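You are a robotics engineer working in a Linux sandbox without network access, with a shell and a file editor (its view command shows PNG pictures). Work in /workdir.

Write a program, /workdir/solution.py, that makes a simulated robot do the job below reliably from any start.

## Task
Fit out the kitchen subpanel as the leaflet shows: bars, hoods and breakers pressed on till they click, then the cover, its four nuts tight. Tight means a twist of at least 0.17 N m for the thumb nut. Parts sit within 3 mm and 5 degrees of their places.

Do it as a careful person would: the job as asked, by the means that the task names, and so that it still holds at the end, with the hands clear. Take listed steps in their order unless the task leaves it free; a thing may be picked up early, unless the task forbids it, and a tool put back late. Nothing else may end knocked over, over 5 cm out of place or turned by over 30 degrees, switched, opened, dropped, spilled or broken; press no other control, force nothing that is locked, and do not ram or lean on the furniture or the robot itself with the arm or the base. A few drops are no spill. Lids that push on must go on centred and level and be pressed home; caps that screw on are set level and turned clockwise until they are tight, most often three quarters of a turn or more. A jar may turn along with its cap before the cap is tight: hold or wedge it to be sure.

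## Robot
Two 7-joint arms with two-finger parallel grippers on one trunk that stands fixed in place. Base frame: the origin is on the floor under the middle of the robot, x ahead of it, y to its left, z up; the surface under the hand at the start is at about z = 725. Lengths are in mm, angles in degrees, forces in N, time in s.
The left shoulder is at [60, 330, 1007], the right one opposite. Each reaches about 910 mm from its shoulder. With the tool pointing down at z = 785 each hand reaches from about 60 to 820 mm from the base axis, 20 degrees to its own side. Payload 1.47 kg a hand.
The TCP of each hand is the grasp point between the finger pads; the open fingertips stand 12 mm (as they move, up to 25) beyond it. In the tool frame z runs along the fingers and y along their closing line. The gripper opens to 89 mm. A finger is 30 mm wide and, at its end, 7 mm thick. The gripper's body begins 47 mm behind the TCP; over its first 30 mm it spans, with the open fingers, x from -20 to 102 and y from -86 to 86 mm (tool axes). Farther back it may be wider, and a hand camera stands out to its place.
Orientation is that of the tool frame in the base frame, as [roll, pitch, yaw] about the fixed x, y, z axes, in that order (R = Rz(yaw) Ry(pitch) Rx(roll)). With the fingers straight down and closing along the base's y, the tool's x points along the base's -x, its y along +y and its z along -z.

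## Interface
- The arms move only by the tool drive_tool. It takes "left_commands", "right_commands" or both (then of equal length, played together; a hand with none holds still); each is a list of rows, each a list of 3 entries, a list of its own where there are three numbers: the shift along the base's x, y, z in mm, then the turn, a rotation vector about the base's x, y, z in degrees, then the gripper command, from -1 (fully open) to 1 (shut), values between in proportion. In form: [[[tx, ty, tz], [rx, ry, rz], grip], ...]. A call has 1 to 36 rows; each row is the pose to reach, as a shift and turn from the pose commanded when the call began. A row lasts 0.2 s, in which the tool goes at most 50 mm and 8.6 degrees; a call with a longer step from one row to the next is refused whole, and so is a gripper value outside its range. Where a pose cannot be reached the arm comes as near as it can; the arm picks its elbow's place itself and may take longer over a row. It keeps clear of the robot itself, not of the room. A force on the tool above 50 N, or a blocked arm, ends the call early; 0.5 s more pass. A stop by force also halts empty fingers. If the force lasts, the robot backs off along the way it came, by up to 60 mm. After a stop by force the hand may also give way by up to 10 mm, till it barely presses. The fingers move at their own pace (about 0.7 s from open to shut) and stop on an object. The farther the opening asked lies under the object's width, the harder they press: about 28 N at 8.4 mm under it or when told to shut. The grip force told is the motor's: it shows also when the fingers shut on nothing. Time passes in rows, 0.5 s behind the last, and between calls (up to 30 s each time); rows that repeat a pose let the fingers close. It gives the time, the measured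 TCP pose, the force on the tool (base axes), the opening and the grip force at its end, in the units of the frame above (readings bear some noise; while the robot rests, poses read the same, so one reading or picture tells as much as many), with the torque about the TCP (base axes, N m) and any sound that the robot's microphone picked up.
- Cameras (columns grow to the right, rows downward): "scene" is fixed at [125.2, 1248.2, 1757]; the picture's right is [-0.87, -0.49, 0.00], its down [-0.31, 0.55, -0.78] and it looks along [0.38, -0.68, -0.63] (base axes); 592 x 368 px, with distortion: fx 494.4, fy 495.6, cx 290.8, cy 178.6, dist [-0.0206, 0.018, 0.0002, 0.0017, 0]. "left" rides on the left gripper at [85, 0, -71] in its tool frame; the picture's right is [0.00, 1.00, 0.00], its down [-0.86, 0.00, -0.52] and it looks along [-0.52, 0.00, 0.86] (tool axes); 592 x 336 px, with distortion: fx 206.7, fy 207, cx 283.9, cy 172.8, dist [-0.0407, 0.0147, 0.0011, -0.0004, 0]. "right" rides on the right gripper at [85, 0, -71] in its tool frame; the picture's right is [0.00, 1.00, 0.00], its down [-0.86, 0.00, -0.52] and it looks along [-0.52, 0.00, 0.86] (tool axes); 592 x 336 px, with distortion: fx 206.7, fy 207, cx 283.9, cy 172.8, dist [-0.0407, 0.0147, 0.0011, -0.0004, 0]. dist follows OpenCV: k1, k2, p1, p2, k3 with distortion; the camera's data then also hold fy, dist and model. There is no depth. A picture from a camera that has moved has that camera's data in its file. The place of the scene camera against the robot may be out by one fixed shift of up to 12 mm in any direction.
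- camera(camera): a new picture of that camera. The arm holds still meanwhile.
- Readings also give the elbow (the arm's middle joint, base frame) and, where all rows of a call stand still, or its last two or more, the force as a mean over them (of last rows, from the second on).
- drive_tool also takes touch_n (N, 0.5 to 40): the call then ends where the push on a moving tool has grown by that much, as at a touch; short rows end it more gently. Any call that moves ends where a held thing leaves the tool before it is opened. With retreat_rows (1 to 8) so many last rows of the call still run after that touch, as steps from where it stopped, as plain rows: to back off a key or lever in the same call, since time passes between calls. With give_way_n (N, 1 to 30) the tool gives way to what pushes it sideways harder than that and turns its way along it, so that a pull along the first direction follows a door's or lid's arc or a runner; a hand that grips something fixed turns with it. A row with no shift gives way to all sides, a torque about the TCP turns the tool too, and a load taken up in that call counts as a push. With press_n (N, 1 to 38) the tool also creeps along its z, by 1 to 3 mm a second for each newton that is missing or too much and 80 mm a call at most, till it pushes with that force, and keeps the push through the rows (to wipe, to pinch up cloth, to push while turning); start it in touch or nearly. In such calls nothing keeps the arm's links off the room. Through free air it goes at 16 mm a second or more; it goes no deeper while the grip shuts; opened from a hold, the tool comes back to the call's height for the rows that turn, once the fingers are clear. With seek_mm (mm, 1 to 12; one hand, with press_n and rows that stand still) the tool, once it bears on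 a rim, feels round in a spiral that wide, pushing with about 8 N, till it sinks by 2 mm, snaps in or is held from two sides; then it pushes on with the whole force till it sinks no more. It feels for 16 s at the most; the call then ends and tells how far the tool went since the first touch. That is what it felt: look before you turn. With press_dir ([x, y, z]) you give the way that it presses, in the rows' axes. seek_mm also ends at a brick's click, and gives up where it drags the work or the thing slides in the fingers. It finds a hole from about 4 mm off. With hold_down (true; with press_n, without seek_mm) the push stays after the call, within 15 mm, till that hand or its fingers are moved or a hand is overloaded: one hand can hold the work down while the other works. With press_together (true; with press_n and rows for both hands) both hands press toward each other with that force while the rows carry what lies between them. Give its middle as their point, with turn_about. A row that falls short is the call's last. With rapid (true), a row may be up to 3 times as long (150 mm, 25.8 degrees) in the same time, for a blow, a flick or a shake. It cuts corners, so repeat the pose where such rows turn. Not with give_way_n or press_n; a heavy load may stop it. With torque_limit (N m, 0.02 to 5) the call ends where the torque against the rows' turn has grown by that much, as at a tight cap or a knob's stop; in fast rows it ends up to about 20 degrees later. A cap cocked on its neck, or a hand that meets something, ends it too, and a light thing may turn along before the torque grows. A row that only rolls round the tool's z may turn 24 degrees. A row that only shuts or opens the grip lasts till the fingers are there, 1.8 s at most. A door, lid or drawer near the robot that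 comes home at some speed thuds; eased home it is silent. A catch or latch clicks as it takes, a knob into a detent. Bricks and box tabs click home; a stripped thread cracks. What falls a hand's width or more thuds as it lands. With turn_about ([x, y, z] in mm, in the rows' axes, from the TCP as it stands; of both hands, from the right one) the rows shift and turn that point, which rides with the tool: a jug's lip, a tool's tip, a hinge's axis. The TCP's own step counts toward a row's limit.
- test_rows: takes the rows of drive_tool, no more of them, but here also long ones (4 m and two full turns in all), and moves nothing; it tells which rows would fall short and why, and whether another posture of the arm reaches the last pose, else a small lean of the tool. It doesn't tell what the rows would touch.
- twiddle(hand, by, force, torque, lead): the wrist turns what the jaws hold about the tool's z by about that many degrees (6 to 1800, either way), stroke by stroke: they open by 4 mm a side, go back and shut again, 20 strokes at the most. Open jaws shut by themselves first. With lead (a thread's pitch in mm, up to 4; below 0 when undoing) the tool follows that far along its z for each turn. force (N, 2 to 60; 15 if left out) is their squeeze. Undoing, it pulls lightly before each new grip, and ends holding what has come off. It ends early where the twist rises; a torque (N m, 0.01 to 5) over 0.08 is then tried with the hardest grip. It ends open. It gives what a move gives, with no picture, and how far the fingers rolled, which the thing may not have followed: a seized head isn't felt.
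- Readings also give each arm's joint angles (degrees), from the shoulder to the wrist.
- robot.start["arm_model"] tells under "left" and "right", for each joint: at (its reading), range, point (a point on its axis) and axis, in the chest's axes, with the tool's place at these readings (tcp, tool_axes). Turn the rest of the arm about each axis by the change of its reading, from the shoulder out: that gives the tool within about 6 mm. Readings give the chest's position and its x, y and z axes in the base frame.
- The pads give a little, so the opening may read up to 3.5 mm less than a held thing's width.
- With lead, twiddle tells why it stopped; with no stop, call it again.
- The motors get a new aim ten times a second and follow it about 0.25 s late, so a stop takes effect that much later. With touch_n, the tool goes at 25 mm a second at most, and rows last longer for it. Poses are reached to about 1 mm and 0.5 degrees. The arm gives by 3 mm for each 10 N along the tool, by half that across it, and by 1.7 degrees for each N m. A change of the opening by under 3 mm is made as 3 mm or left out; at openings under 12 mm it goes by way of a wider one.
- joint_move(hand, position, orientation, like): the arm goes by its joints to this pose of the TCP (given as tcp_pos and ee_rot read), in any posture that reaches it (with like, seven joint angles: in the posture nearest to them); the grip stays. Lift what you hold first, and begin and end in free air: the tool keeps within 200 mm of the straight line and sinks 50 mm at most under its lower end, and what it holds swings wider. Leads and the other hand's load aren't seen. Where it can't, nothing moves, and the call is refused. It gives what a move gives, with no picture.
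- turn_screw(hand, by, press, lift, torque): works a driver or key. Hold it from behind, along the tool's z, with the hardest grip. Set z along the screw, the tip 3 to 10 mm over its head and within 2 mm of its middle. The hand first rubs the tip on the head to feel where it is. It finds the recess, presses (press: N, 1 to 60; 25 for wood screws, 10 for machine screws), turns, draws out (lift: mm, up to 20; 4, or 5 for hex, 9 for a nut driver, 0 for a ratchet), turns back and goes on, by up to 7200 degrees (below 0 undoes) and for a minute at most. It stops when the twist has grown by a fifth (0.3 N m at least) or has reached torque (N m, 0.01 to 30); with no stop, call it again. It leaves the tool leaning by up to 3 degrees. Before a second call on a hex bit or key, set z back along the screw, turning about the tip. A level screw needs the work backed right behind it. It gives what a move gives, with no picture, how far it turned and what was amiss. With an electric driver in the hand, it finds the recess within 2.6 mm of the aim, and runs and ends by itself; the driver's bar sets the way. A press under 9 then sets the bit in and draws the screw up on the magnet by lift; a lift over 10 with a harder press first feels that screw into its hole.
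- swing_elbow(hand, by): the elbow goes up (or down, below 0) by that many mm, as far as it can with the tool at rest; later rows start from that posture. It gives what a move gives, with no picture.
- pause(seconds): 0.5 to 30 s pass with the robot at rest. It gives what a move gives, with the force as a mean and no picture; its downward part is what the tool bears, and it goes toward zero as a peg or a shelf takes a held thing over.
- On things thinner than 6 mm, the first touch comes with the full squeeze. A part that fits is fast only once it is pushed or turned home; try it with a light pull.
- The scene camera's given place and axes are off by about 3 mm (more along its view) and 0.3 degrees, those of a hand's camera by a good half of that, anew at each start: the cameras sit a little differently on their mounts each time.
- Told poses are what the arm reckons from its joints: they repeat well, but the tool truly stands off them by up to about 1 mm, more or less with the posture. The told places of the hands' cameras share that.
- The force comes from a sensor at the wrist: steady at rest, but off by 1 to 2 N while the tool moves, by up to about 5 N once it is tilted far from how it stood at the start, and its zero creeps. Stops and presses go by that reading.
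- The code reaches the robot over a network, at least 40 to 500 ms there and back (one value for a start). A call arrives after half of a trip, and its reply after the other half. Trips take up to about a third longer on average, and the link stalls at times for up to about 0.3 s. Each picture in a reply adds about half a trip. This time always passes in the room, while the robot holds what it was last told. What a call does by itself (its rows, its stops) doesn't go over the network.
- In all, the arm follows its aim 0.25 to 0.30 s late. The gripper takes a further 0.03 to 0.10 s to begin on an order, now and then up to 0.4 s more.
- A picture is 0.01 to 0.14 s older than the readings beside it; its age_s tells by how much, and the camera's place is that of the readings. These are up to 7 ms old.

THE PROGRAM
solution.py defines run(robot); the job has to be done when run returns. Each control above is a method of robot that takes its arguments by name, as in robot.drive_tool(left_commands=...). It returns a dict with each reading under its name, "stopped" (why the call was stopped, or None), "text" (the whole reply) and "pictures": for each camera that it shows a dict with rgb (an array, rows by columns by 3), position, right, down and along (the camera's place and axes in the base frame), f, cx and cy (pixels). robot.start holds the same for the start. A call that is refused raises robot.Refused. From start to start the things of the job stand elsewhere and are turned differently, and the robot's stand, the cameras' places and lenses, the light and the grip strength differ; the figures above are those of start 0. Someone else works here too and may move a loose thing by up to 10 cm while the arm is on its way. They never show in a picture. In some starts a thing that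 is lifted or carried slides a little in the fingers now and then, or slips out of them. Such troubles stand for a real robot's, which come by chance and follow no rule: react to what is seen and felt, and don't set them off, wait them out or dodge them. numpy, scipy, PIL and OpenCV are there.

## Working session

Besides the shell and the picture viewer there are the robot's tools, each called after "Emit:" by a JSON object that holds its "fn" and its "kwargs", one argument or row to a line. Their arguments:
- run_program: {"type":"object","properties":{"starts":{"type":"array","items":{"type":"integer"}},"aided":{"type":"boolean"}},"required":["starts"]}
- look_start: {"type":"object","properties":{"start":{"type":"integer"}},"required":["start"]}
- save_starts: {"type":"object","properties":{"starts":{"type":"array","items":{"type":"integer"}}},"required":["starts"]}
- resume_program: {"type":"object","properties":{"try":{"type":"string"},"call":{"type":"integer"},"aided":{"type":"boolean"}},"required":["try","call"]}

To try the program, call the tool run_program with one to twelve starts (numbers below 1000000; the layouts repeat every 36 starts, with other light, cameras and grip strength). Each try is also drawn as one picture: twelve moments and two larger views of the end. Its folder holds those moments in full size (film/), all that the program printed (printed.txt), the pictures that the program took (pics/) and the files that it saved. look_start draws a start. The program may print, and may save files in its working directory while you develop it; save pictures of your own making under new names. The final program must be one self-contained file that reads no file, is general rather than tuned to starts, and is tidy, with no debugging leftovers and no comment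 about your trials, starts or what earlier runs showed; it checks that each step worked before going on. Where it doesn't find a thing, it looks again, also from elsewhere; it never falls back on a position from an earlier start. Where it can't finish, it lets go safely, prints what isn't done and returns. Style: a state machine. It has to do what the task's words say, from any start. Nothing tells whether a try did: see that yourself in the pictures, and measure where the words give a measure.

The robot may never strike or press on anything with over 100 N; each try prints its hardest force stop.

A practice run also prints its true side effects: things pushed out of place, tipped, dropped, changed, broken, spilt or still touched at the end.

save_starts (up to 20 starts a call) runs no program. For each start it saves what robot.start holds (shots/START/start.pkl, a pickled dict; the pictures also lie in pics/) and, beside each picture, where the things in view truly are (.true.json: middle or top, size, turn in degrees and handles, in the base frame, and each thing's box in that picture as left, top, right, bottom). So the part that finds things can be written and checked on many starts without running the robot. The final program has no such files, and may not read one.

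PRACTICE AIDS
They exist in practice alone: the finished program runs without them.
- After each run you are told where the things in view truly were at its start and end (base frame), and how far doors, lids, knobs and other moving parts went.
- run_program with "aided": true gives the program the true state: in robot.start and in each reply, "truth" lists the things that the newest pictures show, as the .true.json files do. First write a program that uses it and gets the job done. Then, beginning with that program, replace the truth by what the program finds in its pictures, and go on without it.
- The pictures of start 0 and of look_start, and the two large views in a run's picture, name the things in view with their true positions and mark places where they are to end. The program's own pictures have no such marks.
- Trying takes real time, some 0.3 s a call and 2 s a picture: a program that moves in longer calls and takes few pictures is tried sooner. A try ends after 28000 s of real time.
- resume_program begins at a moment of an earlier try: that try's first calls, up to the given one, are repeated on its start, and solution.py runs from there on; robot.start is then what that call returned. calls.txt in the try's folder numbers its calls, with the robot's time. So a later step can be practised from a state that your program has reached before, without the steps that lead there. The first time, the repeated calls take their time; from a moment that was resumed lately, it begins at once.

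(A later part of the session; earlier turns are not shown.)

```bash
cd /workdir && cat src/p1.py src/p2.py
```

```text
"""Fits out the kitchen subpanel as its leaflet shows.

Both hand cameras survey the bench and every thing is matched with a model of its shape. A state
machine then works through the leaflet: bars, hoods, breakers, cover, nuts. Parts that lie on their
side are righted by passing them from hand to hand, and the enclosure is pulled nearer where a seat
is out of reach. Lengths are in mm, angles in degrees, forces in N; poses are 4 x 4 matrices.
"""
import itertools
from contextlib import suppress
from dataclasses import dataclass, replace
from functools import cached_property

import cv2
import numpy as np
from scipy.spatial.transform import Rotation

BENCH = 725.0
WORK_AREA = np.array([[380.0, -520.0], [960.0, 880.0]])
HANDS = ("left", "right")
FULLY_OPEN = 88.8
CAMERA = np.array([85.0, 0, -71, 1])
X, Y, Z = np.eye(3)
inverse = np.linalg.inv
norm = np.linalg.norm


# ---------------------------------------------------------------- geometry

def frame(turn=(0, 0, 0), at=(0, 0, 0)):
    """Poses from rotation vectors and positions; both may be stacks."""
    turn, at = np.broadcast_arrays(np.asarray(turn, float), np.asarray(at, float))
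    pose = np.tile(np.eye(4), turn.shape[:-1] + (1, 1))
    matrices = Rotation.from_rotvec(turn.reshape(-1, 3).copy(), degrees=True).as_matrix()
    pose[..., :3, :3] = matrices.reshape(turn.shape + (3,))
    pose[..., :3, 3] = at
    return pose


def shift(at):
    return frame(at=at)


def raised(pose, height):
    return shift(np.multiply.outer(height, Z)) @ pose


def backed(tool, distance):
    return tool @ shift(np.multiply.outer(distance, -Z))


def spin(angle):
    return frame(np.multiply.outer(angle, Z))


def from_axes(x, z, at):
    pose = shift(at)
    pose[..., :3, :3] = np.stack(np.broadcast_arrays(x, np.cross(z, x), z), -1)
    return pose


def apply(pose, points):
    return np.asarray(points, float) @ pose[:3, :3].T + pose[:3, 3]


def turn_of(pose):
    return Rotation.from_matrix(pose[..., :3, :3]).as_rotvec(degrees=True)


def tilt_of(tool):
    """How far a tool leans from pointing straight down."""
    return np.degrees(np.arccos(np.clip(-tool[..., 2, 2], -1, 1)))


def unit(vector):
    return vector / np.maximum(norm(vector, axis=-1, keepdims=True), 1e-9)


def heading(vector):
    return np.degrees(np.arctan2(vector[..., 1], vector[..., 0]))


def wrap(angle):
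    return (angle + 180) % 360 - 180


def ramp(value, zero, one):
    return np.clip((value - zero) / (one - zero), 0, 1)


def grid(*ranges):
    return np.stack(np.meshgrid(*ranges, indexing="ij"), -1).reshape(-1, len(ranges)).astype(float)


def steps(reach, step):
    return np.arange(-(reach // step), reach // step + 1) * step


class Boxes:
    """A set of oriented boxes, for collisions and lines of sight."""

    CORNERS = grid((-1, 1), (-1, 1), (-1, 1))

    def __init__(self, poses=(), halves=()):
        self.poses = np.reshape(poses, (-1, 4, 4))
        self.halves = np.reshape(halves, (-1, 3))

    @classmethod
    def spanning(cls, spans):
        spans = np.array(spans, float)
        return cls(shift(spans.mean(2)), np.ptp(spans, axis=2) / 2)

    def __add__(self, other):
        return Boxes(np.concatenate([self.poses, other.poses]), np.concatenate([self.halves, other.halves]))

    def at(self, pose):
        return Boxes(pose @ self.poses, self.halves)

    def grown(self, margin):
        return Boxes(self.poses, np.maximum(self.halves + margin, 0))

    def corners(self):
        offsets = (self.CORNERS * self.halves[:, None]) @ self.poses[:, :3, :3].swapaxes(1, 2)
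        return offsets + self.poses[:, None, :3, 3]

    def lowest(self, poses):
        """Height of the lowest corner for each of the poses."""
        return (poses[..., 2, :3] @ self.corners().reshape(-1, 3).T).min(-1) + poses[..., 2, 3]

    def hide(self, eye, points):
        """Which of the points lie behind a box, seen from the eye."""
        local = inverse(self.poses).astype(np.float32)
        start = local[:, :3, :3] @ points.T.astype(np.float32) + local[:, :3, 3:]
        ray = (local[:, :3, :3] @ eye + local[:, :3, 3]).astype(np.float32)[..., None] - start
        ray[ray == 0] = 1e-6
        half = self.halves.astype(np.float32)[..., None]
        first, second = (-half - start) / ray, (half - start) / ray
        enter, leave = np.minimum(first, second).max(1), np.maximum(first, second).min(1)
        return ((leave > enter) & (leave > 0) & (enter < 1)).any(0)

    def gap(self, poses, other, enough=25.0, hopeless=-np.inf):
        """Distance to the other boxes for each of the poses, by separating axes; negative in a collision.

        Beyond the last two bounds it is not worked out exactly.
        """
        poses = np.reshape(poses, (-1, 4, 4))
        result = np.full(len(poses), float(enough))
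        into = inverse(other.poses)
        for box, half in zip(self.poses, self.halves):
            index = np.flatnonzero(result > hopeless)
            placed = poses[index] @ box
            centres = np.einsum("bij,nj->nbi", into[:, :3], placed[:, :, 3])
            n, b = np.nonzero((np.abs(centres) - other.halves).max(2) < norm(half) + enough)
            axes = (into[b, :3, :3] @ placed[n, :3, :3]).swapaxes(1, 2)
            fixed = np.broadcast_to(np.eye(3), axes.shape)
            lines = np.concatenate([axes, fixed, np.cross(axes[:, :, None], fixed[:, None]).reshape(-1, 9, 3)], 1)
            apart = (np.abs(lines @ centres[n, b, :, None]) - np.abs(lines) @ other.halves[b, :, None])[..., 0]
            apart -= np.abs(lines @ axes.swapaxes(1, 2)) @ half
            length = norm(lines, axis=2)
            np.minimum.at(result, index[n], np.where(length > 0.05, apart / (length + 1e-9), -np.inf).max(1))
        return result


def fingertip(opening):
    """How far the fingertips stand beyond the TCP."""
    return np.sqrt(55 ** 2 - (opening / 2 - 9) ** 2) - 30


def gripper(opening, wide=None):
    """The hand's boxes in the tool frame; with `wide`, all that it sweeps as it opens that far."""
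    wide = opening if wide is None else min(wide, FULLY_OPEN)
    inner, outer, tip, back = opening / 2, wide / 2, fingertip(opening), fingertip(wide)
    spans = [((-26, 26), (-50, 50), (-85, -47)), ((-38, 38), (-51, 51), (-150, -85)),
             ((-57, -38), (-22, 22), (-133, -84)), ((70, 106), (-16, 16), (-97, -59)),
             ((30, 80), (-8, 8), (-128, -82)), ((-50, 50), (-50, 50), (-200, -150)),
             ((-100, 100), (-100, 100), (-300, -205))]
    for side in (1, -1):
        spans += [((-15, 15), (side * inner, side * (outer + 7.5)), (back - 40, tip)),
                  ((-12, 12), (side * (inner + 7), side * (outer + 13)), (back - 40, tip - 11)),
                  ((-18, 18), (side * (inner + 2), side * (outer + 22)), (-50, tip - 37)),
                  ((-12, 12), (side * (inner + 2), side * min(outer + 43, 87)), (-85, tip - 54))]
    return Boxes.spanning(spans[::-1])


# ---------------------------------------------------------------- the things of the job

COLOURS = ("black", "grey", "dull", "metal", "green", "yellow", "brass", "blue", "red", "wood")
UPRIGHT, UPSIDE_DOWN = (0, 0, 0), (180, 0, 0)
X_DOWN, X_UP, Y_UP, Y_DOWN = (0, 90, 0), (0, -90, 0), (90, 0, 0), (-90, 0, 0)


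@dataclass
class Solid:
    """A box or an upright cylinder. `edges` tells which of its edges show well: all, upper, top or none."""
    x: tuple
    y: tuple
    z: tuple
    colour: str = None
    edges: str = "all"
    weight: float = 1.0
    round: bool = False

    @property
    def span(self):
        return np.sort(np.array([self.x, self.y, self.z], float))

    @property
    def flat(self):
        return np.ptp(self.z) < 0.5

    def holds(self, points):
        low, high = self.span.T
        inside = ((points > low) & (points < high)).all(1)
        if self.round:
            inside &= norm(points[:, :2] - (low + high)[:2] / 2, axis=1) < (high - low)[0] / 2
        return inside


@dataclass
class Pinch:
    """Two faces to hold a thing by: their axis, their places on it, and points to aim the fingertips at.

    lean: how far the hand may lean while it fits the thing, if the pinch serves for that.
    """
    axis: int
    span: tuple
    aims: list
    lean: float = -1


@dataclass
class Grasp:
    """The tool's pose in a thing's frame, and the thing's width between the fingers."""
    pose: np.ndarray
    width: float
    cost: float = 0.0
    fits: bool = False


def about(middle, half):
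    return middle - half, middle + half


def peg(x, y, radius, z, colour=None, edges="top", weight=1.0):
    return Solid(about(x, radius), about(y, radius), z, colour, edges, weight, True)


def cells(low, high, step):
    count = max(1, round((high - low) / step))
    return low + (np.arange(count) + 0.5) * (high - low) / count


class Shape:
    """A model of solids with its origin in the middle of its foot.

    rests: the turns in which it can lie; symmetry: how often it repeats round its z; colour: its main
    colour; push: the height at which fingertips press it home, and their opening; match: the share
    of its area that has to show the right colour.
    """

    DIRECTIONS = np.stack([np.cos(2.39996 * np.arange(120)), np.sin(2.39996 * np.arange(120)), np.zeros(120)], 1)
    DIRECTIONS[:, 2] = np.tan(np.arcsin(cells(-1, 1, 2 / 120)))
    DIRECTIONS /= norm(DIRECTIONS, axis=1)[:, None]

    def __init__(self, name, colour, solids, step, rests=(UPRIGHT,), symmetry=1, pinches=(), push=None, match=0.65):
        self.name, self.colour, self.solids, self.step = name, colour, solids, step
        self.symmetry, self.pinches, self.push, self.match = symmetry, pinches, push, match
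        bodies = [solid for solid in solids if not solid.flat]
        self.boxes = Boxes.spanning([solid.span for solid in bodies])
        self.tints = [COLOURS.index(solid.colour or "metal") for solid in bodies]
        slimming = [np.ptp(solid.x) * 0.11 * solid.round * (X + Y) + 0.15 for solid in bodies]
        self.cores = self.boxes.grown(-np.array(slimming))
        spans = np.array([solid.span for solid in solids if solid.colour])
        self.bounds = Boxes.spanning([np.stack([spans[..., 0].min(0), spans[..., 1].max(0)], 1)])
        self.middle = self.bounds.poses[0, :3, 3]
        self.radius = norm(self.bounds.halves)
        self.small, self.large = self.radius < 30, self.radius > 100
        self.rests = frame(rests) @ shift(-self.middle)
        self.rests[:, 2, 3] += BENCH - Boxes.spanning(spans).lowest(self.rests)
        self.turns = spin(np.arange(symmetry) * 360 / symmetry)

    def holds(self, points):
        return np.any([solid.holds(points) for solid in self.solids], 0)

    def settled(self, pose):
        """The pose with the shape resting on the bench."""
        rests = (self.rests[:, None] @ self.turns).reshape(-1, 4, 4)
        rest = rests[(rests[:, 2, :3] @ pose[2, :3]).argmax()]
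        turn = pose @ inverse(rest)
        angle = heading(turn[:2, 0] + turn[1::-1, 1] * (1, -1))
        return frame(angle * Z, apply(pose, self.middle) * (X + Y)) @ rest

    def joined(self, part, at):
        """This shape with a part fitted at a place."""
        solids = [replace(solid, x=at[0] + solid.span[0], y=at[1] + solid.span[1], z=at[2] + solid.span[2])
                  for solid in part.solids]
        return Shape(self.name, part.colour if part.large else self.colour, self.solids + solids, self.step)

    @cached_property
    def grasps(self):
        """The ways to hold it, from all sides of each pinch."""
        grasps = []
        for pinch in self.pinches:
            width, across = np.ptp(pinch.span), np.eye(3)[pinch.axis]
            first = from_axes(np.cross(across, np.roll(across, 1)), np.roll(across, 1), (0, 0, 0))
            turns = frame(np.multiply.outer(np.arange(0, 360, 15), across)) @ first
            poses = np.array([shift(aim + across * (np.mean(pinch.span) - across @ aim)) @ backed(turns @ spin(flip), back)
                              for aim in pinch.aims for flip in (0, 180)
                              for back in fingertip(width) - np.array([-4, 0, 4, 7])]).reshape(-1, 4, 4)
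            pads = [grid(steps(14, 2), [side * (width / 2 - 1.5)], fingertip(width) - np.arange(1.5, 32, 2))
                    for side in (1, -1)]
            for pose in poses[gripper(width + 3, width + 14).gap(poses, self.boxes) > 1.2]:
                touching = [pad[self.holds(apply(pose, pad))] for pad in pads]
                area = 4 * min(map(len, touching))
                if area >= 48:
                    lever = norm((apply(inverse(pose), self.middle) - touching[0].mean(0))[[0, 2]])
                    cost = 250 / area + lever / 25 + abs(touching[0][:, 0].mean()) / 10
                    grasps.append(Grasp(pose, width, cost, tilt_of(pose) < pinch.lean + 0.5))
        return grasps

    @cached_property
    def skin(self):
        """Samples of the surface: points, normals, colours, and their area as seen from each direction."""
        rows = []
        for solid in filter(lambda solid: solid.colour, self.solids):
            span = solid.span
            size = np.ptp(span, axis=1)
            step = min(self.step, np.sort(size)[1] / 2) if solid.weight > 1 else self.step
            tail = solid.weight, COLOURS.index(solid.colour)
            for axis, side in itertools.product(range(3), (0, 1)):
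                if (solid.flat and (axis, side) != (2, 1)) or (solid.round and axis < 2):
                    continue
                points = grid(*[span[k, side:side + 1] if k == axis else cells(*span[k], step) for k in range(3)])
                normal, area = np.eye(3)[axis] * (2 * side - 1), size.prod() / size[axis] / len(points)
                rows += [(*point, *normal, area, *tail) for point in points[solid.holds(points - 0.01 * normal)]]
            if solid.round and not solid.flat:
                wall = grid(cells(0, 2 * np.pi, 2 * step / size[0]), cells(*span[2], step))
                for angle, z in wall:
                    normal = np.array([np.cos(angle), np.sin(angle), 0])
                    point = span.mean(1) * (X + Y) + normal * size[0] / 2 + z * Z
                    rows.append((*point, *normal, np.pi * size[0] * size[2] / len(wall), *tail))
        rows = np.array(rows, np.float32)
        rows = rows[~self.holds(rows[:, :3] + 0.05 * rows[:, 3:6])]
        points, normals = rows[:, :3], rows[:, 3:6]
        visible = np.array([~self.cores.hide(1e4 * direction, points) | (normals @ direction < 0.15)
                            for direction in self.DIRECTIONS])
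        return points, normals, rows[:, 8], visible * rows[:, 6] * rows[:, 7]

    @cached_property
    def edges(self):
        """Samples of the edges: points and directions."""
        points, directions, step = [], [], self.step / 2
        for solid in filter(lambda solid: solid.edges != "none", self.solids):
            span = solid.span
            if solid.round:
                radius = np.ptp(solid.x) / 2
                angle = cells(0, 2 * np.pi, min(0.5, step / radius))
                out = np.stack([np.cos(angle), np.sin(angle), 0 * angle], 1)
                for z in span[2] if solid.edges == "all" else span[2, 1:]:
                    points.append(span.mean(1) * (X + Y) + radius * out + z * Z)
                    directions.append(np.cross(Z, out))
                continue
            for axis, ends in itertools.product(range(3), itertools.product((0, 1), (0, 1))):
                across = [k for k in range(3) if k != axis]
                top = axis < 2 and ends[1]
                wanted = top or solid.edges == "all" or (solid.edges == "upper" and axis == 2)
                if not wanted or (solid.flat and not top) or np.ptp(span[axis]) < 4:
                    continue
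                line = np.tile(cells(span[axis, 0] + 0.7, span[axis, 1] - 0.7, step)[:, None], 3)
                line[:, across] = span[across, ends]
                probes = Boxes.CORNERS[::2, :2] @ np.eye(3)[across] * 0.3
                line = line[solid.flat | (sum(self.holds(line + probe) for probe in probes) % 2 == 1)]
                points.append(line)
                directions.append(np.tile(np.eye(3)[axis], (len(line), 1)))
        return np.concatenate(points), np.concatenate(directions)

    @cached_property
    def edges_seen(self):
        """Which samples of the edges show from each direction."""
        return np.array([~self.cores.hide(1e4 * direction, self.edges[0]) for direction in self.DIRECTIONS])


def breaker(name, colour, width, controls):
    side = about(0, width / 2)
    solids = [Solid(side, (-38, 38), (0, 46), colour), Solid(side, (-22, 22), (46, 58), colour), *controls]
    pinches = [Pinch(1, (-22, 22), [(x, 0, 52) for x in (0, -5, 5)], 30), Pinch(1, (-38, 38), [(0, 0, 14), (0, 0, 28)]),
               Pinch(0, side, [(0, 0, 34)]), Pinch(2, (0, 46), [(0, -40, 0), (0, 40, 0)])]
    return Shape(name, colour, solids, 6, (UPRIGHT, X_UP, X_DOWN, Y_UP, Y_DOWN), 1, pinches, (46, 54))


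def bar(name, colour, length, screws):
    half = length / 2
    solids = [Solid((-half, half), (-9, 9), (0, 14), colour), Solid((4 - half, half - 4), (-5, 5), (14, 21), "metal")]
    solids += [peg(x, 0, 2.9, (21, 22)) for x in cells(5 - half, half - 5, (length - 10) / screws)]
    solids += [Solid((6 - half, half - 6), (-4, 4), (21, 21.3), None, "none")]
    middle, ends = [(x, 0, 7) for x in (0, -12, 12)], [(x, 0, 7) for x in (8 - half, half - 8)]
    pinches = [Pinch(1, (-9, 9), middle, 15), Pinch(1, (-9, 9), ends), Pinch(1, (-5, 5), [(0, 0, 15.5)], 0),
               Pinch(2, (0, 22), middle[:1] + ends)] + [Pinch(0, (-half, half), [(0, 0, 7)])] * (length < 76)
    return Shape(name, colour, solids, 4, (UPRIGHT, Y_UP), 2, pinches, (22, 0), 0.45)


def enclosure():
    solids = [Solid((-157.3, 157.3), (-102.3, 102.3), (0, 3), "black", "none"),
              Solid((-130, 128), (-80, 10), (3, 15.5), "black", "none"),
              Solid((-100, 125), (-23, -3), (15.5, 17), "red", "none", 3)]
    for side in (1, -1):
        solids += [Solid((-160, 160), (side * 102.3, side * 105), (0, 65), "dull", "upper"),
                   Solid((side * 157.3, side * 160), (-102.3, 102.3), (0, 65), "dull", "upper")]
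    for x, y in STUDS:
        a, b = np.sign([x, y])
        solids += [Solid((a * 130, a * 157.3), (b * 74.5, b * 102.3), (62, 65), "grey", "top"), peg(x, y, 3, (65, 77.5))]
    for x, y in LUGS:
        solids += [Solid(about(x, 11), about(y, 11), (3, 35.5), "black", "none"),
                   Solid(about(x, 8), about(y, 8), (35.5, 50.5), "grey", "top")]
    for x, half, pins in POSTS:
        solids += [Solid(about(x, half), about(53, 9), (3, 34), "black", "top"),
                   peg(x - pins, 53, 3, (34, 43)), peg(x + pins, 53, 3, (34, 43))]
    solids += [Solid((-77.9, 125.3), about(y, 2.4), (3, 26), "dull", "top") for y in (7.7, -77.7)]
    solids += [Solid(about(slot(k), 0.8), about(-12.5, 8), (17, 31), "red", "top") for k in range(1, 9)]
    return Shape("enclosure", "black", solids, 12)


def cover():
    solids = [Solid((-160, 160), y, (0, 2), "grey", "top") for y in ((-105, -58.5), (-11.4, 105))]
    solids += [Solid(x, (-58.5, -11.4), (0, 2), "grey", "top") for x in ((-160, -79.6), (126.8, 160))]
    solids += [Solid((-35, 35), (4.1, 18.1), (2, 28), "black", "none", 2), Solid((-75, 75), (60, 80), (2, 2.2))]
    solids += [peg(x, y, 3.6, (2, 2.1)) for x, y in STUDS]
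    pinches = [Pinch(1, (4.1, 18.1), [(0, 0, 10)], 15), Pinch(0, (-35, 35), [(0, 11.1, 10)], 15)]
    return Shape("cover", "grey", solids, 12, pinches=pinches)


def slot(number):
    return -65.0 + 25.4 * (number - 1)


STUDS = [(-143, -88), (143, 88), (143, -88), (-143, 88)]
LUGS = [(-116, -11), (-116, -59)]
POSTS = [(-55, 50, 35), (65, 36, 22)]
LABEL = Solid((-9, 9), (-20, -11), (58, 58.2), "grey", "top", 2)
ENCLOSURE, COVER = enclosure(), cover()
LEAFLET = Shape("leaflet", "grey", [Solid((-211, 211), (0, 3), (0, 302), "grey"),
                                    Solid((-211, 211), (3, 150), (0, 302), None, "none")], 16, [(-30, 0, 0)], match=0.1)
NEUTRAL_BAR, GROUND_BAR = bar("neutral bar", "grey", 100, 8), bar("ground bar", "green", 72, 6)
SINGLE = breaker("single breaker", "black", 24.7, [Solid((-6, 6), (-9, -1), (58, 67), "blue", "all", 4), LABEL])
DOUBLE = breaker("double breaker", "black", 50.1, [Solid((-19, 19), (-9, -1), (58, 67), "red", "all", 4), LABEL])
GROUND_FAULT = breaker("ground fault breaker", "grey", 24.7, [
    Solid((-6, 6), (-9, -1), (58, 67), "black", "all", 4), Solid((-6.5, 6.5), (8, 17), (58, 60.5), "yellow", "top", 4)])
BREAKERS = SINGLE, DOUBLE, GROUND_FAULT
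HOOD = Shape("hood", "yellow", [Solid((-11.5, 11.5), (-11.5, 11.5), (0, 19), "yellow")], 4, (UPRIGHT, X_UP, UPSIDE_DOWN), 4,
             [Pinch(1, (-11.5, 11.5), [(x, 0, 10) for x in (0, -7, 7)], 15), Pinch(1, (-11.5, 11.5), grid([0, -7, 7], [0], [3, 16])),
              Pinch(2, (0, 19), [(0, 0, 0)])], (19, 0))
NUT = Shape("nut", "brass", [peg(0, 0, 11.55, (6, 16), "brass", "all"), peg(0, 0, 7, (0, 6), "brass", "all"),
                             peg(0, 0, 3.2, (16, 16.1)), peg(0, 0, 3.2, (-0.1, 0))],
            3, (UPRIGHT, (0, -50, 0), X_UP, UPSIDE_DOWN), 12,
            [Pinch(1, (-12, 12), [(0, 0, 11)], 0), Pinch(1, (-12, 12), grid([-10, -3.5, 3.5, 10], [0], [6, 10, 16])),
             Pinch(2, (0, 16), [(0, 0, 0)])])

# The leaflet's steps: each part with the place of its foot in the enclosure.
STEPS = [
    [(NEUTRAL_BAR, (POSTS[0][0], 53, 34)), (GROUND_BAR, (POSTS[1][0], 53, 34))],
    [(HOOD, (x, y, 35.5)) for x, y in LUGS],
    [(DOUBLE, (slot(1.5), -35, 16))],
    [(GROUND_FAULT, (slot(k), -35, 16)) for k in (3, 6)],
    [(SINGLE, (slot(k), -35, 16)) for k in (4, 5, 7, 8)],
    [(COVER, (0, 0, 63.5))],
    [(NUT, (x, y, 65.5)) for x, y in STUDS],
]


@dataclass(eq=False)
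class Thing:
    """A thing of the job, with its pose while that is known. It is astray if it has fallen onto other things."""
    shape: Shape
    pose: np.ndarray = None
    astray: bool = False

    @property
    def middle(self):
        return apply(self.pose, self.shape.middle)

    @property
    def rests(self):
        """The poses in which to put it down.

        A stray is only turned a little toward the nearest rest. A nut that lies upside down can't be taken
        with much lean, so it is let go on the edge of its rim, from where it tips onto its side.
        """
        if self.astray:
            turn = turn_of(self.shape.settled(self.pose) @ inverse(self.pose))
            poses = frame([unit(turn) * min(norm(turn), 30)]) @ shift(-self.middle) @ self.pose
        elif self.shape is NUT and self.pose[2, 2] < -0.9:
            poses = frame([(0, -105, 0), UPSIDE_DOWN]) @ shift(-self.shape.middle)
        else:
            return self.shape.rests
        return raised(poses, BENCH - self.shape.bounds.lowest(poses))


def boxes_of(things, kind="boxes"):
    return sum((getattr(thing.shape, kind).at(thing.pose) for thing in things if thing.pose is not None), Boxes())
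```

```bash
cd /workdir && cat src/p3.py src/p4.py
```

```text
# ---------------------------------------------------------------- seeing

CELL = 3.0
CELLS = np.stack(np.meshgrid(*[np.arange(*span, CELL) for span in WORK_AREA.T], BENCH, indexing="ij"), -1)[:, :, 0]
LYING = (5, 5, 1, 0.05, 0.05, 5)
CAMERA_PLAY = (2, 2, 1, 0.05, 0.05, 0.05)


def sample(image, pixels):
    pixels = np.ascontiguousarray(pixels, np.float32)
    return cv2.remap(image, pixels, None, cv2.INTER_LINEAR)


class View:
    """One picture, freed of distortion. `wood` is the bench's warmth of colour in this camera, if known."""

    def __init__(self, picture, offset, hands, wood=None):
        lens = np.array([[picture["f"], 0, picture["cx"]], [0, picture["fy"], picture["cy"]], [0, 0, 1]])
        axes = Rotation.from_matrix(np.array([picture["right"], picture["down"], picture["along"]]).T).as_matrix()
        self.size = picture["rgb"].shape[1::-1]
        maps = cv2.initUndistortRectifyMap(lens, np.array(picture["dist"]), None, lens, self.size, cv2.CV_32FC1)
        rgb = cv2.remap(picture["rgb"].astype(np.float32), *maps, cv2.INTER_CUBIC, borderMode=cv2.BORDER_REPLICATE)
        self.rgb = cv2.GaussianBlur(np.maximum(rgb, 0), (0, 0), 0.7)
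        self.eye = np.array(picture["position"]) + offset
        self.matrix = lens @ np.c_[axes.T, -axes.T @ self.eye]
        self.hands, self.wood = hands, wood

    def project(self, points):
        """Pixels of the points; those behind the camera land outside the picture."""
        homogeneous = points @ self.matrix[:, :3].T + self.matrix[:, 3]
        depth = homogeneous[..., 2:]
        return np.where(depth > 5, homogeneous[..., :2] / np.maximum(depth, 5), -1e3)

    def shows(self, points, border=6):
        pixels = self.project(points)
        return ((pixels > border) & (pixels < np.subtract(self.size, border))).all(-1)

    def free_of(self, boxes):
        """A mask of the pixels that neither these boxes nor the hands cover."""
        mask = np.ones(self.size[::-1], np.float32)
        for corners in (boxes.grown(1) + self.hands).corners():
            points = np.linspace(corners[:, None], corners[None], 5).reshape(-1, 3)
            points = points[points @ self.matrix[2, :3] + self.matrix[2, 3] > 20]
            if len(points) > 2:
                cv2.fillConvexPoly(mask, cv2.convexHull(self.project(points).round().astype(np.int32)), 0)
        return mask

    @cached_property
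    def bench(self):
        """The colour of the bench, which sets the white balance and the exposure."""
        points = grid(np.arange(430, 950, 6), np.arange(-380, 720, 6), [BENCH])
        rgb = sample(self.rgb, self.project(points[self.shows(points)])[None, :30000])[0] + 5
        warmth = np.log(rgb[:, 0] / rgb[:, 2])
        wood = np.percentile(warmth, 80) if self.wood is None else self.wood
        return np.median(rgb[np.argsort(np.abs(warmth - wood))[:max(50, (np.abs(warmth - wood) < 0.12).sum())]], 0) - 5

    @cached_property
    def colours(self):
        """For each of COLOURS, how well each pixel fits it, from -1 to 1."""
        red, light, blue = np.log(self.rgb / self.bench + 0.04).transpose(2, 0, 1)
        red, blue = red - light, blue - light
        cool, tinted = blue - red, ramp(red, -0.3, -0.45)
        dull = ramp(cool, 0.12, 0.32) * (1 - tinted)
        gold = ramp(blue, -0.12, -0.28) * ramp(red, -0.22, -0.1) * ramp(red, 0.45, 0.3)
        vivid = ramp(blue - 0.3 * light, -0.45, -0.7)
        fits = dict(black=ramp(light, -0.3, -0.55) * ramp(cool, 0.0, 0.2) * (1 - tinted),
                    grey=dull * ramp(light, -0.8, -0.45), dull=dull, metal=np.maximum(dull, ramp(light, 0.05, 0.25)),
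                    green=ramp(red, -0.14, -0.3) * ramp(blue + 0.3 * red, 0.2, 0.05) * ramp(blue - red / 2, -0.12, 0.0),
                    yellow=gold * (0.55 + 0.45 * vivid), brass=gold * (1 - 0.45 * vivid),
                    blue=ramp(cool, 0.55, 0.8) * ramp(blue, 0.3, 0.45), red=ramp(red, 0.1, 0.35) * ramp(light, -0.1, -0.35),
                    wood=ramp(np.abs(cool + 0.02), 0.25, 0.15) * ramp(red, -0.2, -0.12))
        return 2 * np.stack([fits[colour] for colour in COLOURS]).astype(np.float32) - 1

    @cached_property
    def slopes(self):
        """The structure tensor of the picture, and a gain that evens out dark and light."""
        dx, dy = (cv2.Sobel(self.rgb, cv2.CV_32F, *order) / 8 for order in ((1, 0), (0, 1)))
        gain = 7 / np.sqrt(cv2.GaussianBlur(self.rgb.mean(2), (0, 0), 2) + 12)
        return np.stack([(dx * dx).sum(2), 2 * (dx * dy).sum(2), (dy * dy).sum(2), gain], -1)

    def contrast(self, pixels, normals):
        """Strength of the picture's edges across the normals at pixels[..., n, :], and the gain there."""
        xx, xy, yy, gain = np.moveaxis(sample(self.slopes, pixels), -1, 0)
        x, y = normals.T.astype(np.float32)
        return np.sqrt(np.maximum(xx * x * x + xy * x * y + yy * y * y, 0)), gain


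def varied(pose, pivot, axes, moves):
    """The pose after each of the moves: a shift along the axes and a turn about them through the pivot."""
    return frame(moves[..., 3:] @ axes.T, pivot + moves[..., :3] @ axes.T) @ shift(-pivot) @ pose


def level_moves(reach, step, angles):
    return grid(steps(reach, step), steps(reach, step), [0], [0], [0], angles)


class Matcher:
    """Finds poses in which a shape covers pixels of its own colours, leaving out what other things cover."""

    def __init__(self, views, others):
        self.views, self.others, self.masks = views, others, {}

    def free(self, view):
        if view not in self.masks:
            self.masks[view] = np.pad(view.free_of(self.others)[1:-1, 1:-1], 1)
        return self.masks[view]

    def best_views(self, point, most=4):
        views = [view for view in self.views if view.shows(point, -20) and not view.hands.hide(view.eye, point[None])[0]]
        return sorted(views, key=lambda view: norm(view.eye - point))[:most] or self.views[-1:]

    def score(self, shape, poses, views):
        """For each pose: the area that fits less the area that doesn't, the area seen, and the whole area."""
        points, normals, colours, areas = shape.skin
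        total = np.zeros((3, len(poses)))
        points4 = np.c_[points, np.ones(len(points), np.float32)].T
        for view in views:
            width, height = view.size
            eyes = np.einsum("nji,nj->ni", poses[:, :3, :3], view.eye - poses[:, :3, 3]).astype(np.float32)
            facing = np.maximum(eyes @ normals.T - (normals * points).sum(1), 0)
            facing /= np.sqrt((eyes ** 2).sum(1)[:, None] - 2 * eyes @ points.T + (points ** 2).sum(1))
            weights = facing * areas[((eyes - shape.middle) @ Shape.DIRECTIONS.T).argmax(1)]
            u, v, depth = ((view.matrix @ poses).astype(np.float32) @ points4).swapaxes(0, 1)
            u, v = np.clip(u / np.maximum(depth, 5), 0, width), np.clip(v / np.maximum(depth, 5), 0, height - 1)
            seen = weights * cv2.remap(self.free(view), u, v, cv2.INTER_LINEAR)
            fits = cv2.remap(view.colours.reshape(-1, width), u, v + colours * height, cv2.INTER_LINEAR)
            total += (seen * fits).sum(1), seen.sum(1), weights.sum(1)
        return total / len(views)

    def climb(self, shape, pose, views, step):
        for _ in range(12):
            moves = level_moves(step, step, steps(1, 1) * np.degrees(step / max(shape.radius, 25)))
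            poses = varied(pose, apply(pose, shape.middle), np.eye(3), moves)
            best = self.score(shape, poses, views)[0].argmax()
            pose, step = poses[best], step if moves[best].any() else step / 2
            if step < 0.7:
                break
        return pose

    def guesses(self, shape, spot, views):
        """For each way of lying, the poses near a spot that fit the colours best."""
        step = max(shape.radius / 9, 3)
        for number, rest in enumerate(shape.rests):
            angles = np.arange(0, 360 / (1 if number else shape.symmetry), 15)
            poses = frame(np.multiply.outer(angles, Z), np.append(spot[:2], 0)) @ rest
            poses = (shift(level_moves(step, step, [0])[:, None, :3]) @ poses).reshape(-1, 4, 4)
            gains = self.score(shape, poses, views)[0]
            first = poses[gains.argmax()]
            unlike = norm(turn_of(poses @ inverse(first)), axis=1) > 100
            yield self.climb(shape, first, views, step)
            if unlike.any():
                yield self.climb(shape, poses[unlike][gains[unlike].argmax()], views, step)

    def recognise(self, shape, spot):
        """The pose near a spot that fits colours and edges best, with its merit; (0, None) if none does."""
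        views = self.best_views(np.append(spot[:2], BENCH + 15))
        poses = np.array(list(self.guesses(shape, spot, views)))
        gain, seen, whole = self.score(shape, poses, views)
        share, best = (gain + seen) / 2 / np.maximum(seen, 0.4 * whole), (0, None)
        promise = np.sqrt(whole) * (share - min(shape.match, 0.65 if shape is NUT else 0.35))
        blockers = self.others.grown(-0.5)
        for k in np.flatnonzero((share > shape.match) & (promise > 0.65 * promise.max())):
            tries = level_moves(9, 1.5, steps(1, 1)) if shape.large else None
            pose, met = align(shape, poses[k], views, blockers, LYING, tries=tries)
            if met > 0.2 and not shape.large:
                met = 0.3 * met + 0.7 * np.mean([align(shape, pose, [view], blockers, CAMERA_PLAY)[1] for view in views])
            merit = promise[k] * met * (np.exp(2 * self.shading(pose, views)) if shape is HOOD else 1)
            if merit > best[0] and (met > 0.4 or shape is LEAFLET):
                best = merit, self.right_way_round(shape, shape.settled(pose), views)
        return best

    def right_way_round(self, shape, pose, views, doubt=0.0):
        """A breaker's outline is the same from both ends: the colours of its controls tell which is which."""
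        if shape not in BREAKERS:
            return pose
        poses = pose @ spin([0, 180])
        return poses[(self.score(shape, poses, views)[0] - (0, doubt)).argmax()]

    @staticmethod
    def shading(pose, views):
        """How well a hood in this pose has its open end dark and its other faces bright."""
        outward = np.r_[-np.eye(3)[::-1], np.eye(3)]
        faces, normals = apply(pose, HOOD.middle + outward * HOOD.bounds.halves), outward @ pose[:3, :3].T
        fit = weight = 0
        for view in views:
            light = sample(view.rgb[..., 1], view.project(np.r_[faces, apply(pose, HOOD.skin[0] * 0.85 + Z)])[None])[0]
            darkness = 0.45 + 0.2 * normals[:, 2] - light[:6] / (np.percentile(light, 90) + 1)
            facing = ramp((unit(view.eye - faces) * normals).sum(1), 0.2, 0.6) * view.shows(faces) * (0.15 + normals[:, 2])
            fit += facing @ (np.clip(darkness, -0.15, 0.15) * np.where(outward[:, 2] < 0, 1, -1))
            weight += facing.sum()
        return fit / (weight + 0.3)

    def plan_view(self, colour, height):
        """A map of the work area, seen from above: how much of each cell at that height has the colour."""
        fits = seen = 0
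        for view in self.views:
            points = CELLS + height * Z
            steepness = ramp(norm(points - view.eye, axis=2) / (view.eye[2] - BENCH), 2.4, 1.2)
            weights = sample(self.free(view), view.project(points)) * steepness
            fits, seen = fits + weights * sample(view.colours[COLOURS.index(colour)], view.project(points)), seen + weights
        return (fits + seen) / (2 * seen + 0.2)

    @cached_property
    def on_bench(self):
        return (self.plan_view("wood", 0) > 0.5).mean(0) > 0.1

    def spots(self, shape, count):
        """Places on the bench where the shape's main colour gathers."""
        fits = self.plan_view(shape.colour, min(2 * shape.bounds.halves.min(), 25)) * self.on_bench
        blur = shape.radius / 3 / CELL
        fits = cv2.GaussianBlur(fits, (0, 0), blur) - cv2.GaussianBlur(fits, (0, 0), 4 * blur) * (not shape.large)
        spots = []
        while len(spots) < count and fits.max() > 0.02:
            spots.append(CELLS.reshape(-1, 3)[fits.argmax()])
            fits[norm(CELLS - spots[-1], axis=2) < max(shape.radius * 0.8, 20)] = 0
        return spots


def align(model, pose, views, blockers, spread, axes=np.eye(3), tries=None):
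    """Lays a model's edges on those in the views; gives the pose and the share of edges that were met.

    spread: how far the pose may be off, along and about the axes; tries: moves to compare first.
    """
    pivot, move, start, share = apply(pose, model.middle), np.zeros(6), pose, 0.0

    def visible(pose):
        points, directions = model.edges
        points, directions = apply(pose, points), directions @ pose[:3, :3].T
        for view in views:
            along = view.project(points + directions) - view.project(points)
            index = np.flatnonzero(view.shows(points) & (norm(along, axis=1) > 0.25))
            index = index[~(blockers + view.hands + model.cores.at(pose)).hide(view.eye, points[index])]
            if len(index):
                yield view, index, along[index, ::-1] * (1, -1) / norm(along[index], axis=1)[:, None]

    if tries is not None:
        poses, merit = varied(pose, pivot, axes, tries), np.zeros(len(tries))
        for view, index, normals in visible(pose):
            points = model.edges[0][index] @ poses[:, :3, :3].swapaxes(1, 2) + poses[:, None, :3, 3]
            contrast = np.multiply(*view.contrast(view.project(points), normals))
            merit += (contrast / (contrast + 5)).sum(1)
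        best = (merit * (1 - 0.02 * norm(tries / spread, axis=1))).argmax()
        move, start = tries[best], poses[best]
    for reach in (3, 2, 1.5, 1.5):
        rows, offsets = [], np.arange(-reach - 0.5, reach + 0.6, 0.5)
        for view, index, normals in visible(start):
            points = apply(start, model.edges[0][index])
            pixels = view.project(points)
            along = normals[:, ::-1] * (1, -1)
            across = pixels + offsets[:, None, None] * normals
            profile, gain = np.mean([view.contrast(across + k * along, normals) for k in (-1, 0, 1)], 0)
            profile *= gain.mean(0)
            before, middle, after = profile[:-2], profile[1:-1], profile[2:]
            merit = ((middle >= before) & (middle > after)) * np.sqrt(middle) * np.exp(-(offsets[1:-1, None] / reach) ** 2)
            peak = merit.argmax(0), np.arange(len(index))
            bend = np.minimum(before[peak] - 2 * middle[peak] + after[peak], -1e-6)
            error = offsets[1:-1][peak[0]] + np.clip((before[peak] - after[peak]) / bend, -1, 1) / 4
            pull = np.stack([((view.project(points + axis / 10) - pixels) * normals).sum(1) * 10 for axis in np.eye(3)], 1)
            jacobian = np.c_[pull @ axes, np.radians(np.cross(points - apply(start, model.middle), pull) @ axes)]
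            rows.append(np.c_[jacobian, error, ramp(middle[peak], 1.5, 8) * (merit[peak] > 0)])
< truncated lines 261-366 >
...0, 0), size / 3), pixels) * seen)[:, 0]
    spots = []
    while len(spots) < 3 and votes.max(initial=0) > 0.25:
        spots.append(points[votes.argmax()])
        votes[norm(points - spots[-1], axis=1) < max(2 * size, 25)] = 0
    return spots


def find_stray(shape, backdrops, obstacles):
    """The likeliest pose of a part that fell onto other things and lies there at any angle, with its merit."""
    random, best = np.random.default_rng(0), (0, None)
    points, _, colours, _ = shape.skin
    colours = np.where(colours == COLOURS.index("metal"), COLOURS.index("grey"), colours)
    for colour in set(colours.astype(int)) - {COLOURS.index("black")}:
        patch = points[colours == colour]
        size = norm(patch.std(0))
        for spot in stray_spots(backdrops, COLOURS[colour], size):
            near = [backdrop for backdrop in backdrops if backdrop.project(shift([spot]), [0 * Z])[1].all()]
            near = sorted(near, key=lambda backdrop: norm(backdrop.view.eye - spot))[:5]

            def merits(poses, blur):
                flat = poses.reshape(-1, 4, 4)
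                merit = sum(backdrop.merit(shape, flat, blur) for backdrop in near) / (len(near) + 1)
                merit -= ramp(shape.bounds.lowest(flat), BENCH, BENCH - 20)
                if blur < 1:
                    merit -= ramp(shape.boxes.gap(flat, obstacles, 1), 0, -15) + ((flat[:, 2] @ [*shape.middle, 1]) - spot[2]) / 60
                return merit.reshape(poses.shape[:-2])

            turns = Rotation.random(4000, random).as_rotvec(degrees=True) * (0.06 if shape is COVER else 1)
            poses = frame(turns, spot + random.normal(0, size / 4, (4000, 3))) @ spin(random.uniform(0, 360, 4000))
            poses = poses @ shift(-patch.mean(0))
            poses = poses[np.argsort(-merits(poses, 3))]
            stages = [(60, 3, 20), (20, 3, 10)] * (shape is COVER) + [(100, 3, 5), (40, 1.5, 2.5), (10, 0.5, 1.5), (3, 0.5, 0.8)]
            for count, blur, reach in stages:
                poses = poses[:count]
                for _ in range(5):
                    moves = random.normal(0, reach, (len(poses), 1200 // len(poses), 6)) * np.repeat([0.6, 40 / shape.radius], 3)
                    moves[:, 0] = 0
                    tries = poses[:, None] @ frame(moves[..., 3:], shape.middle + moves[..., :3]) @ shift(-shape.middle)
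                    merit = merits(tries, blur)
                    poses, merit = tries[np.arange(len(poses)), merit.argmax(1)], merit.max(1)
                merit -= ramp(shape.boxes.gap(poses, obstacles, 1), -3, -15) / 2
                poses, merit = poses[np.argsort(-merit)], merit.max()
            best = max(best, (merit, poses[0]), key=lambda entry: entry[0])
    return best


class OpenFingers:
    """The outline of the open fingers in the tool frame, which shows where a hand's camera truly sits."""

    LINES = np.array([[(15, 46.3, 10.15), (15, 50.3, 10.15)], [(10, 44.4, 10.15), (-10, 44.4, 10.15)],
                      [(-14.27, 44.4, 4.5), (-14.27, 44.4, -21.5)], [(15, 52.05, 8.5), (15, 52.05, -0.5)],
                      [(15, 52.56, -5.5), (15, 53.11, -20.5)]])
    LINES = np.concatenate([LINES, LINES * (1, -1, 1)])
    WAYS = LINES[:, 1] - LINES[:, 0]
    edges = np.linspace(LINES[:, 0], LINES[:, 1], 8).reshape(-1, 3), np.tile(WAYS / norm(WAYS, axis=1)[:, None], (8, 1))
    middle, cores = np.zeros(3), Boxes()

    @classmethod
    def camera_offset(cls, picture, tool):
        tries = grid(steps(5, 1), steps(4, 1), steps(5, 1), [0], [0], [0])
        view = View(picture, np.zeros(3), Boxes())
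        pose, _ = align(cls, tool, [view], Boxes(), (3, 3, 3, 0.01, 0.01, 0.01), tool[:3, :3], tries)
        return (inverse(pose) @ tool)[:3, 3]


# ---------------------------------------------------------------- the hands

CARRY_HEIGHT = BENCH + 96
PLAY = 12


class Setback(Exception):
    """A step did not work: the hands withdraw and the bench is surveyed anew."""


def upright_tool(at, camera_side=0.0, lean=0.0):
    """The tool pointing down with its camera toward a heading, and leaning toward the camera."""
    return shift(at) @ spin(camera_side) @ frame((180, 0, 0)) @ frame((0, lean, 0))


def subdivided(poses, step=40.0, turn=7.5):
    """Poses along a path, after its first, that are no farther apart than a step and a turn."""
    poses = np.asarray(poses)
    turns = turn_of(poses[1:] @ inverse(poses[:-1]))
    shifts = np.diff(poses[:, :3, 3], axis=0)
    lengths = np.maximum(norm(shifts, axis=1) / step, norm(turns, axis=1) / turn) + 1e-6
    marks = np.append(0, lengths.cumsum())
    along = np.interp(np.linspace(0, marks[-1], int(marks[-1]) + 2)[1:], marks, np.arange(len(marks)))
    index = np.minimum(along.astype(int), len(turns) - 1)
    part = (along - index)[:, None]
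    result = frame(turns[index] * part) @ poses[index]
    result[:, :3, 3] = poses[index, :3, 3] + shifts[index] * part
    return result


class Hand:
    """One arm with its gripper and camera. Both hands share the robot's latest readings."""

    def __init__(self, robot, name, readings):
        self.robot, self.name, self.readings = robot, name, readings
        self.side = 1 if name == "left" else -1
        self.shoulder = np.add(readings["chest position"], (60, self.side * 330, 0))
        self.home = upright_tool((400, 40 + self.side * 540, 940))
        self.other = self.load = self.grasp = self.wood = None
        self.command, self.clicks, self.offset = -1.0, 0, np.zeros(3)

    def reading(self, name):
        return np.array(self.readings[f"{self.name}_{name}"], float)

    @property
    def pose(self):
        pose = shift(self.reading("tcp_pos"))
        pose[:3, :3] = Rotation.from_euler("xyz", self.reading("ee_rot"), degrees=True).as_matrix()
        return pose

    @property
    def body(self):
        """The boxes of the hand and its load, in the tool frame."""
        load = self.load.shape.boxes.at(inverse(self.grasp.pose)) if self.load else Boxes()
        return gripper(self.reading("opening")) + load

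    def call(self, control, **arguments):
        reply = getattr(self.robot, control)(**arguments)
        self.readings.update(reply)
        heard = str(reply.get("heard"))
        self.clicks += heard.count("snap") + heard.count("click") - heard.count("pop")
        if self.load:
            self.load.pose = self.pose @ inverse(self.grasp.pose)
        return reply

    def hold(self, thing, grasp):
        self.load, self.grasp = thing, grasp
        thing.pose = self.pose @ inverse(grasp.pose)

    def holds(self, width):
        return -4.5 < self.reading("opening") - width < 3

    # The arm is reckoned as lying in the plane of its shoulder and the tool's axis.

    def outward(self, at, axis):
        line = at - self.shoulder
        return line - (line * axis).sum(-1, keepdims=True) * axis

    def roll(self, tools):
        outward = self.outward(tools[..., :3, 3], tools[..., :3, 2])
        return -heading(np.einsum("...i,...ij->...j", outward, tools[..., :3, :3]))

    def strain(self, tools):
        """How awkward the tool's poses are for the arm; infinite out of reach."""
        at, axis = tools[..., :3, 3], tools[..., :3, 2]
        across, along = norm(self.outward(at, axis), axis=-1), ((at - self.shoulder) * axis).sum(-1)
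        wrist, roll, tilt = np.hypot(across - 76, along - 247), np.abs(self.roll(tools)), tilt_of(tools)
        strain = 3 * ramp(wrist, 590, 636) ** 2 + 3 * ramp(wrist, 360, 260) ** 2 + 3 * ramp(across, 330, 170)
        strain += roll / 200 + 3 * ramp(roll + tilt / 2, 110, 165) + (tilt / 30) ** 2
        fine = (wrist < 636) & (wrist > 260) & (across > 170) & (roll + tilt / 2 < 165) & (tilt < 62)
        return np.where(fine, strain, np.inf)

    def between(self, start, goal):
        """Poses from one to the other, along which the wrist stays within its range."""
        part = np.linspace(0, 1, 25)[:, None]
        at, axis = ((1 - part) * start[:3, k] + part * goal[:3, k] for k in (3, 2))
        first = self.roll(start)
        if abs(first) > 140 and np.allclose(start, self.pose):
            wrist = -self.side * self.reading("joint angles")[6]
            first = wrist + wrap(first - wrist)
        axis = unit(axis)
        return from_axes(unit(self.outward(at, axis)), axis, at) @ spin(np.linspace(first, self.roll(goal), 25))

    def route(self, start, goal, obstacles):
        """A path that rises over the things on the bench and keeps off the obstacles, as a list of legs."""
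        body, middle = self.body, (start[:3, 3] + goal[:3, 3]) / 2
        needed = min(15, body.gap([start, goal], obstacles).min() - 1)
        for detour in (None, (500, middle[1], middle[2]), (470, self.side * 330, 900)):
            stops = [start, goal]
            if detour is not None:
                stops[1:1] = [self.moved(start, detour), self.moved(goal, detour)]
            path = np.concatenate([self.between(first, second) for first, second in zip(stops, stops[1:])])
            path = raised(path, np.maximum(CARRY_HEIGHT - body.lowest(path), 0))
            if body.gap(path, obstacles).min() > needed:
                legs = [[start, path[0]], path, [path[-1], goal]]
                return [leg for leg in legs if not np.allclose(leg[0], leg[-1], atol=1e-3) or leg is path]
        raise Setback(f"no free way for the {self.name} hand")

    def moved(self, tool, at):
        """The tool at another place, with the same roll and lean."""
        return from_axes(unit(self.outward(np.array(at), tool[:3, 2])), tool[:3, 2], at) @ spin(self.roll(tool))

    def rows(self, start, poses):
        rows, last = [], np.zeros(3)
        for pose, turn in zip(poses, turn_of(poses @ inverse(start))):
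            last = min(turn, turn - 360 * unit(turn), key=lambda vector: norm(vector - last))
            rows.append([(pose[:3, 3] - start[:3, 3]).tolist(), last.tolist(), self.command])
        return {f"{self.name}_commands": rows}

    def can_reach(self, *goals):
        """Whether the robot says that the tool can go to these poses, one after the other."""
        stops = [self.pose, *goals]
        path = np.concatenate([self.between(first, second)[3::3] for first, second in zip(stops, stops[1:])])
        return f"{self.name} hand would fall short" not in self.robot.test_rows(**self.rows(stops[0], path))

    def drive(self, poses, **options):
        """Follows the poses; tells why it was stopped, if it was."""
        start = self.pose
        for first in range(0, len(poses), 36):
            stopped = self.call("drive_tool", **self.rows(start, poses[first:first + 36]), **options)["stopped"]
            if self.load and "left the tool" in str(stopped):
                raise Setback(f"the {self.load.shape.name} slipped out")
            if stopped:
                return stopped
            start = poses[first:first + 36][-1]
        return None

    def follow(self, legs, step=40.0):
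        """Moves through free air, with a rest at each corner and a short last step, on which the arm lands precisely."""
        goal = legs[-1][-1]
        poses = np.concatenate([[self.pose]] + [np.concatenate([subdivided(leg, step), leg[-1:]]) for leg in legs])[:-1]
        stopped = self.drive(np.concatenate([poses[1:-1], subdivided(poses[-2:], 6, 1.5)[-2:]]))
        if stopped:
            raise Setback(stopped)
        self.check_arrival(goal, 15)

    def check_arrival(self, goal, slack):
        if norm(self.pose[:3, 3] - goal[:3, 3]) > slack or norm(turn_of(self.pose @ inverse(goal))) > 5:
            raise Setback(f"the {self.name} hand fell short")

    def unwind(self):
        """Takes the hand home by the arm's joints, into the plainest posture, if there is a way."""
        at = self.home[:3, 3]
        like = [-self.side * heading(at - self.shoulder), -15, 0, 130, 0, 60, -self.side * float(self.roll(self.home))]
        angles = Rotation.from_matrix(self.home[:3, :3]).as_euler("xyz", degrees=True)
        with suppress(self.robot.Refused):
            self.call("joint_move", hand=self.name, position=at.tolist(), orientation=angles.tolist(), like=like)

    def move(self, goal):
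        self.follow([[self.pose, goal]], 25.0)

    def feel(self, *path, force=4.0):
        """Moves slowly along the path, up to a touch; tells whether there was one."""
        touched = bool(self.drive(subdivided([self.pose, *path], 4.8), touch_n=force))
        if not touched:
            self.check_arrival(path[-1], 5)
        return touched

    def stay(self, rows=1, **options):
        return self.drive(np.tile(self.pose, (rows, 1, 1)), **options)

    def aim_fingers(self, opening):
        """Sets the opening that the fingers take on during the next move."""
        self.command = float(np.clip(1 - 2 * opening / FULLY_OPEN, -1, 1))

    def set_fingers(self, opening):
        self.aim_fingers(opening)
        self.stay()

    def let_go(self, play=PLAY):
        width, self.load = self.grasp.width, None
        self.set_fingers(width + play)

    def bear(self, force, rows=5, **options):
        """Presses straight down with a force, giving way sideways."""
        return self.stay(rows, press_n=force, press_dir=[0, 0, -1], **(options or {"give_way_n": 1}))

    def sinks(self, force):
        """Bears down for a moment; tells whether the tool has got any deeper."""
        before = self.pose[2, 3]
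        self.bear(force)
        return self.pose[2, 3] < before - 3

    def press(self, force, clicks):
        """Presses down until there have been that many clicks or up to the force, and eases off again."""
        for target in (12, 22, 30, 38):
            if self.clicks < clicks:
                self.bear(min(force, target))
        for _ in range(5):
            push = self.reading("contact_force")[2]
            if self.clicks >= clicks or push > force - 3:
                break
            self.drive(np.tile(raised(self.pose, -0.2 * (force - push) - 0.6), (2, 1, 1)))
        self.ease()

    def ease(self):
        """Lets a push on the work die away, slowly enough to give way sideways."""
        for target in np.arange(min(self.reading("contact_force")[2] - 9, 38), 3, -9):
            self.bear(float(target), 2)
        self.bear(1.5, 4)

    def picture(self):
        return self.call("camera", camera=self.name)["pictures"][self.name]

    def view(self, picture, tool, hands):
        distance = (np.abs((inverse(hands.poses) @ np.append(picture["position"], 1))[:, :3]) - hands.halves).max(1)
        hands = Boxes(hands.poses[distance > 12], hands.halves[distance > 12])
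        return View(picture, tool[:3, :3] @ self.offset, hands, self.wood)

    def shoot(self):
        """A picture, with the tool's pose and the boxes of both hands at that moment."""
        picture = self.picture()
        return picture, self.pose, sum((gripper(hand.reading("opening")).at(hand.pose) for hand in (self, self.other)), Boxes())

    def look(self):
        return self.view(*self.shoot())
```

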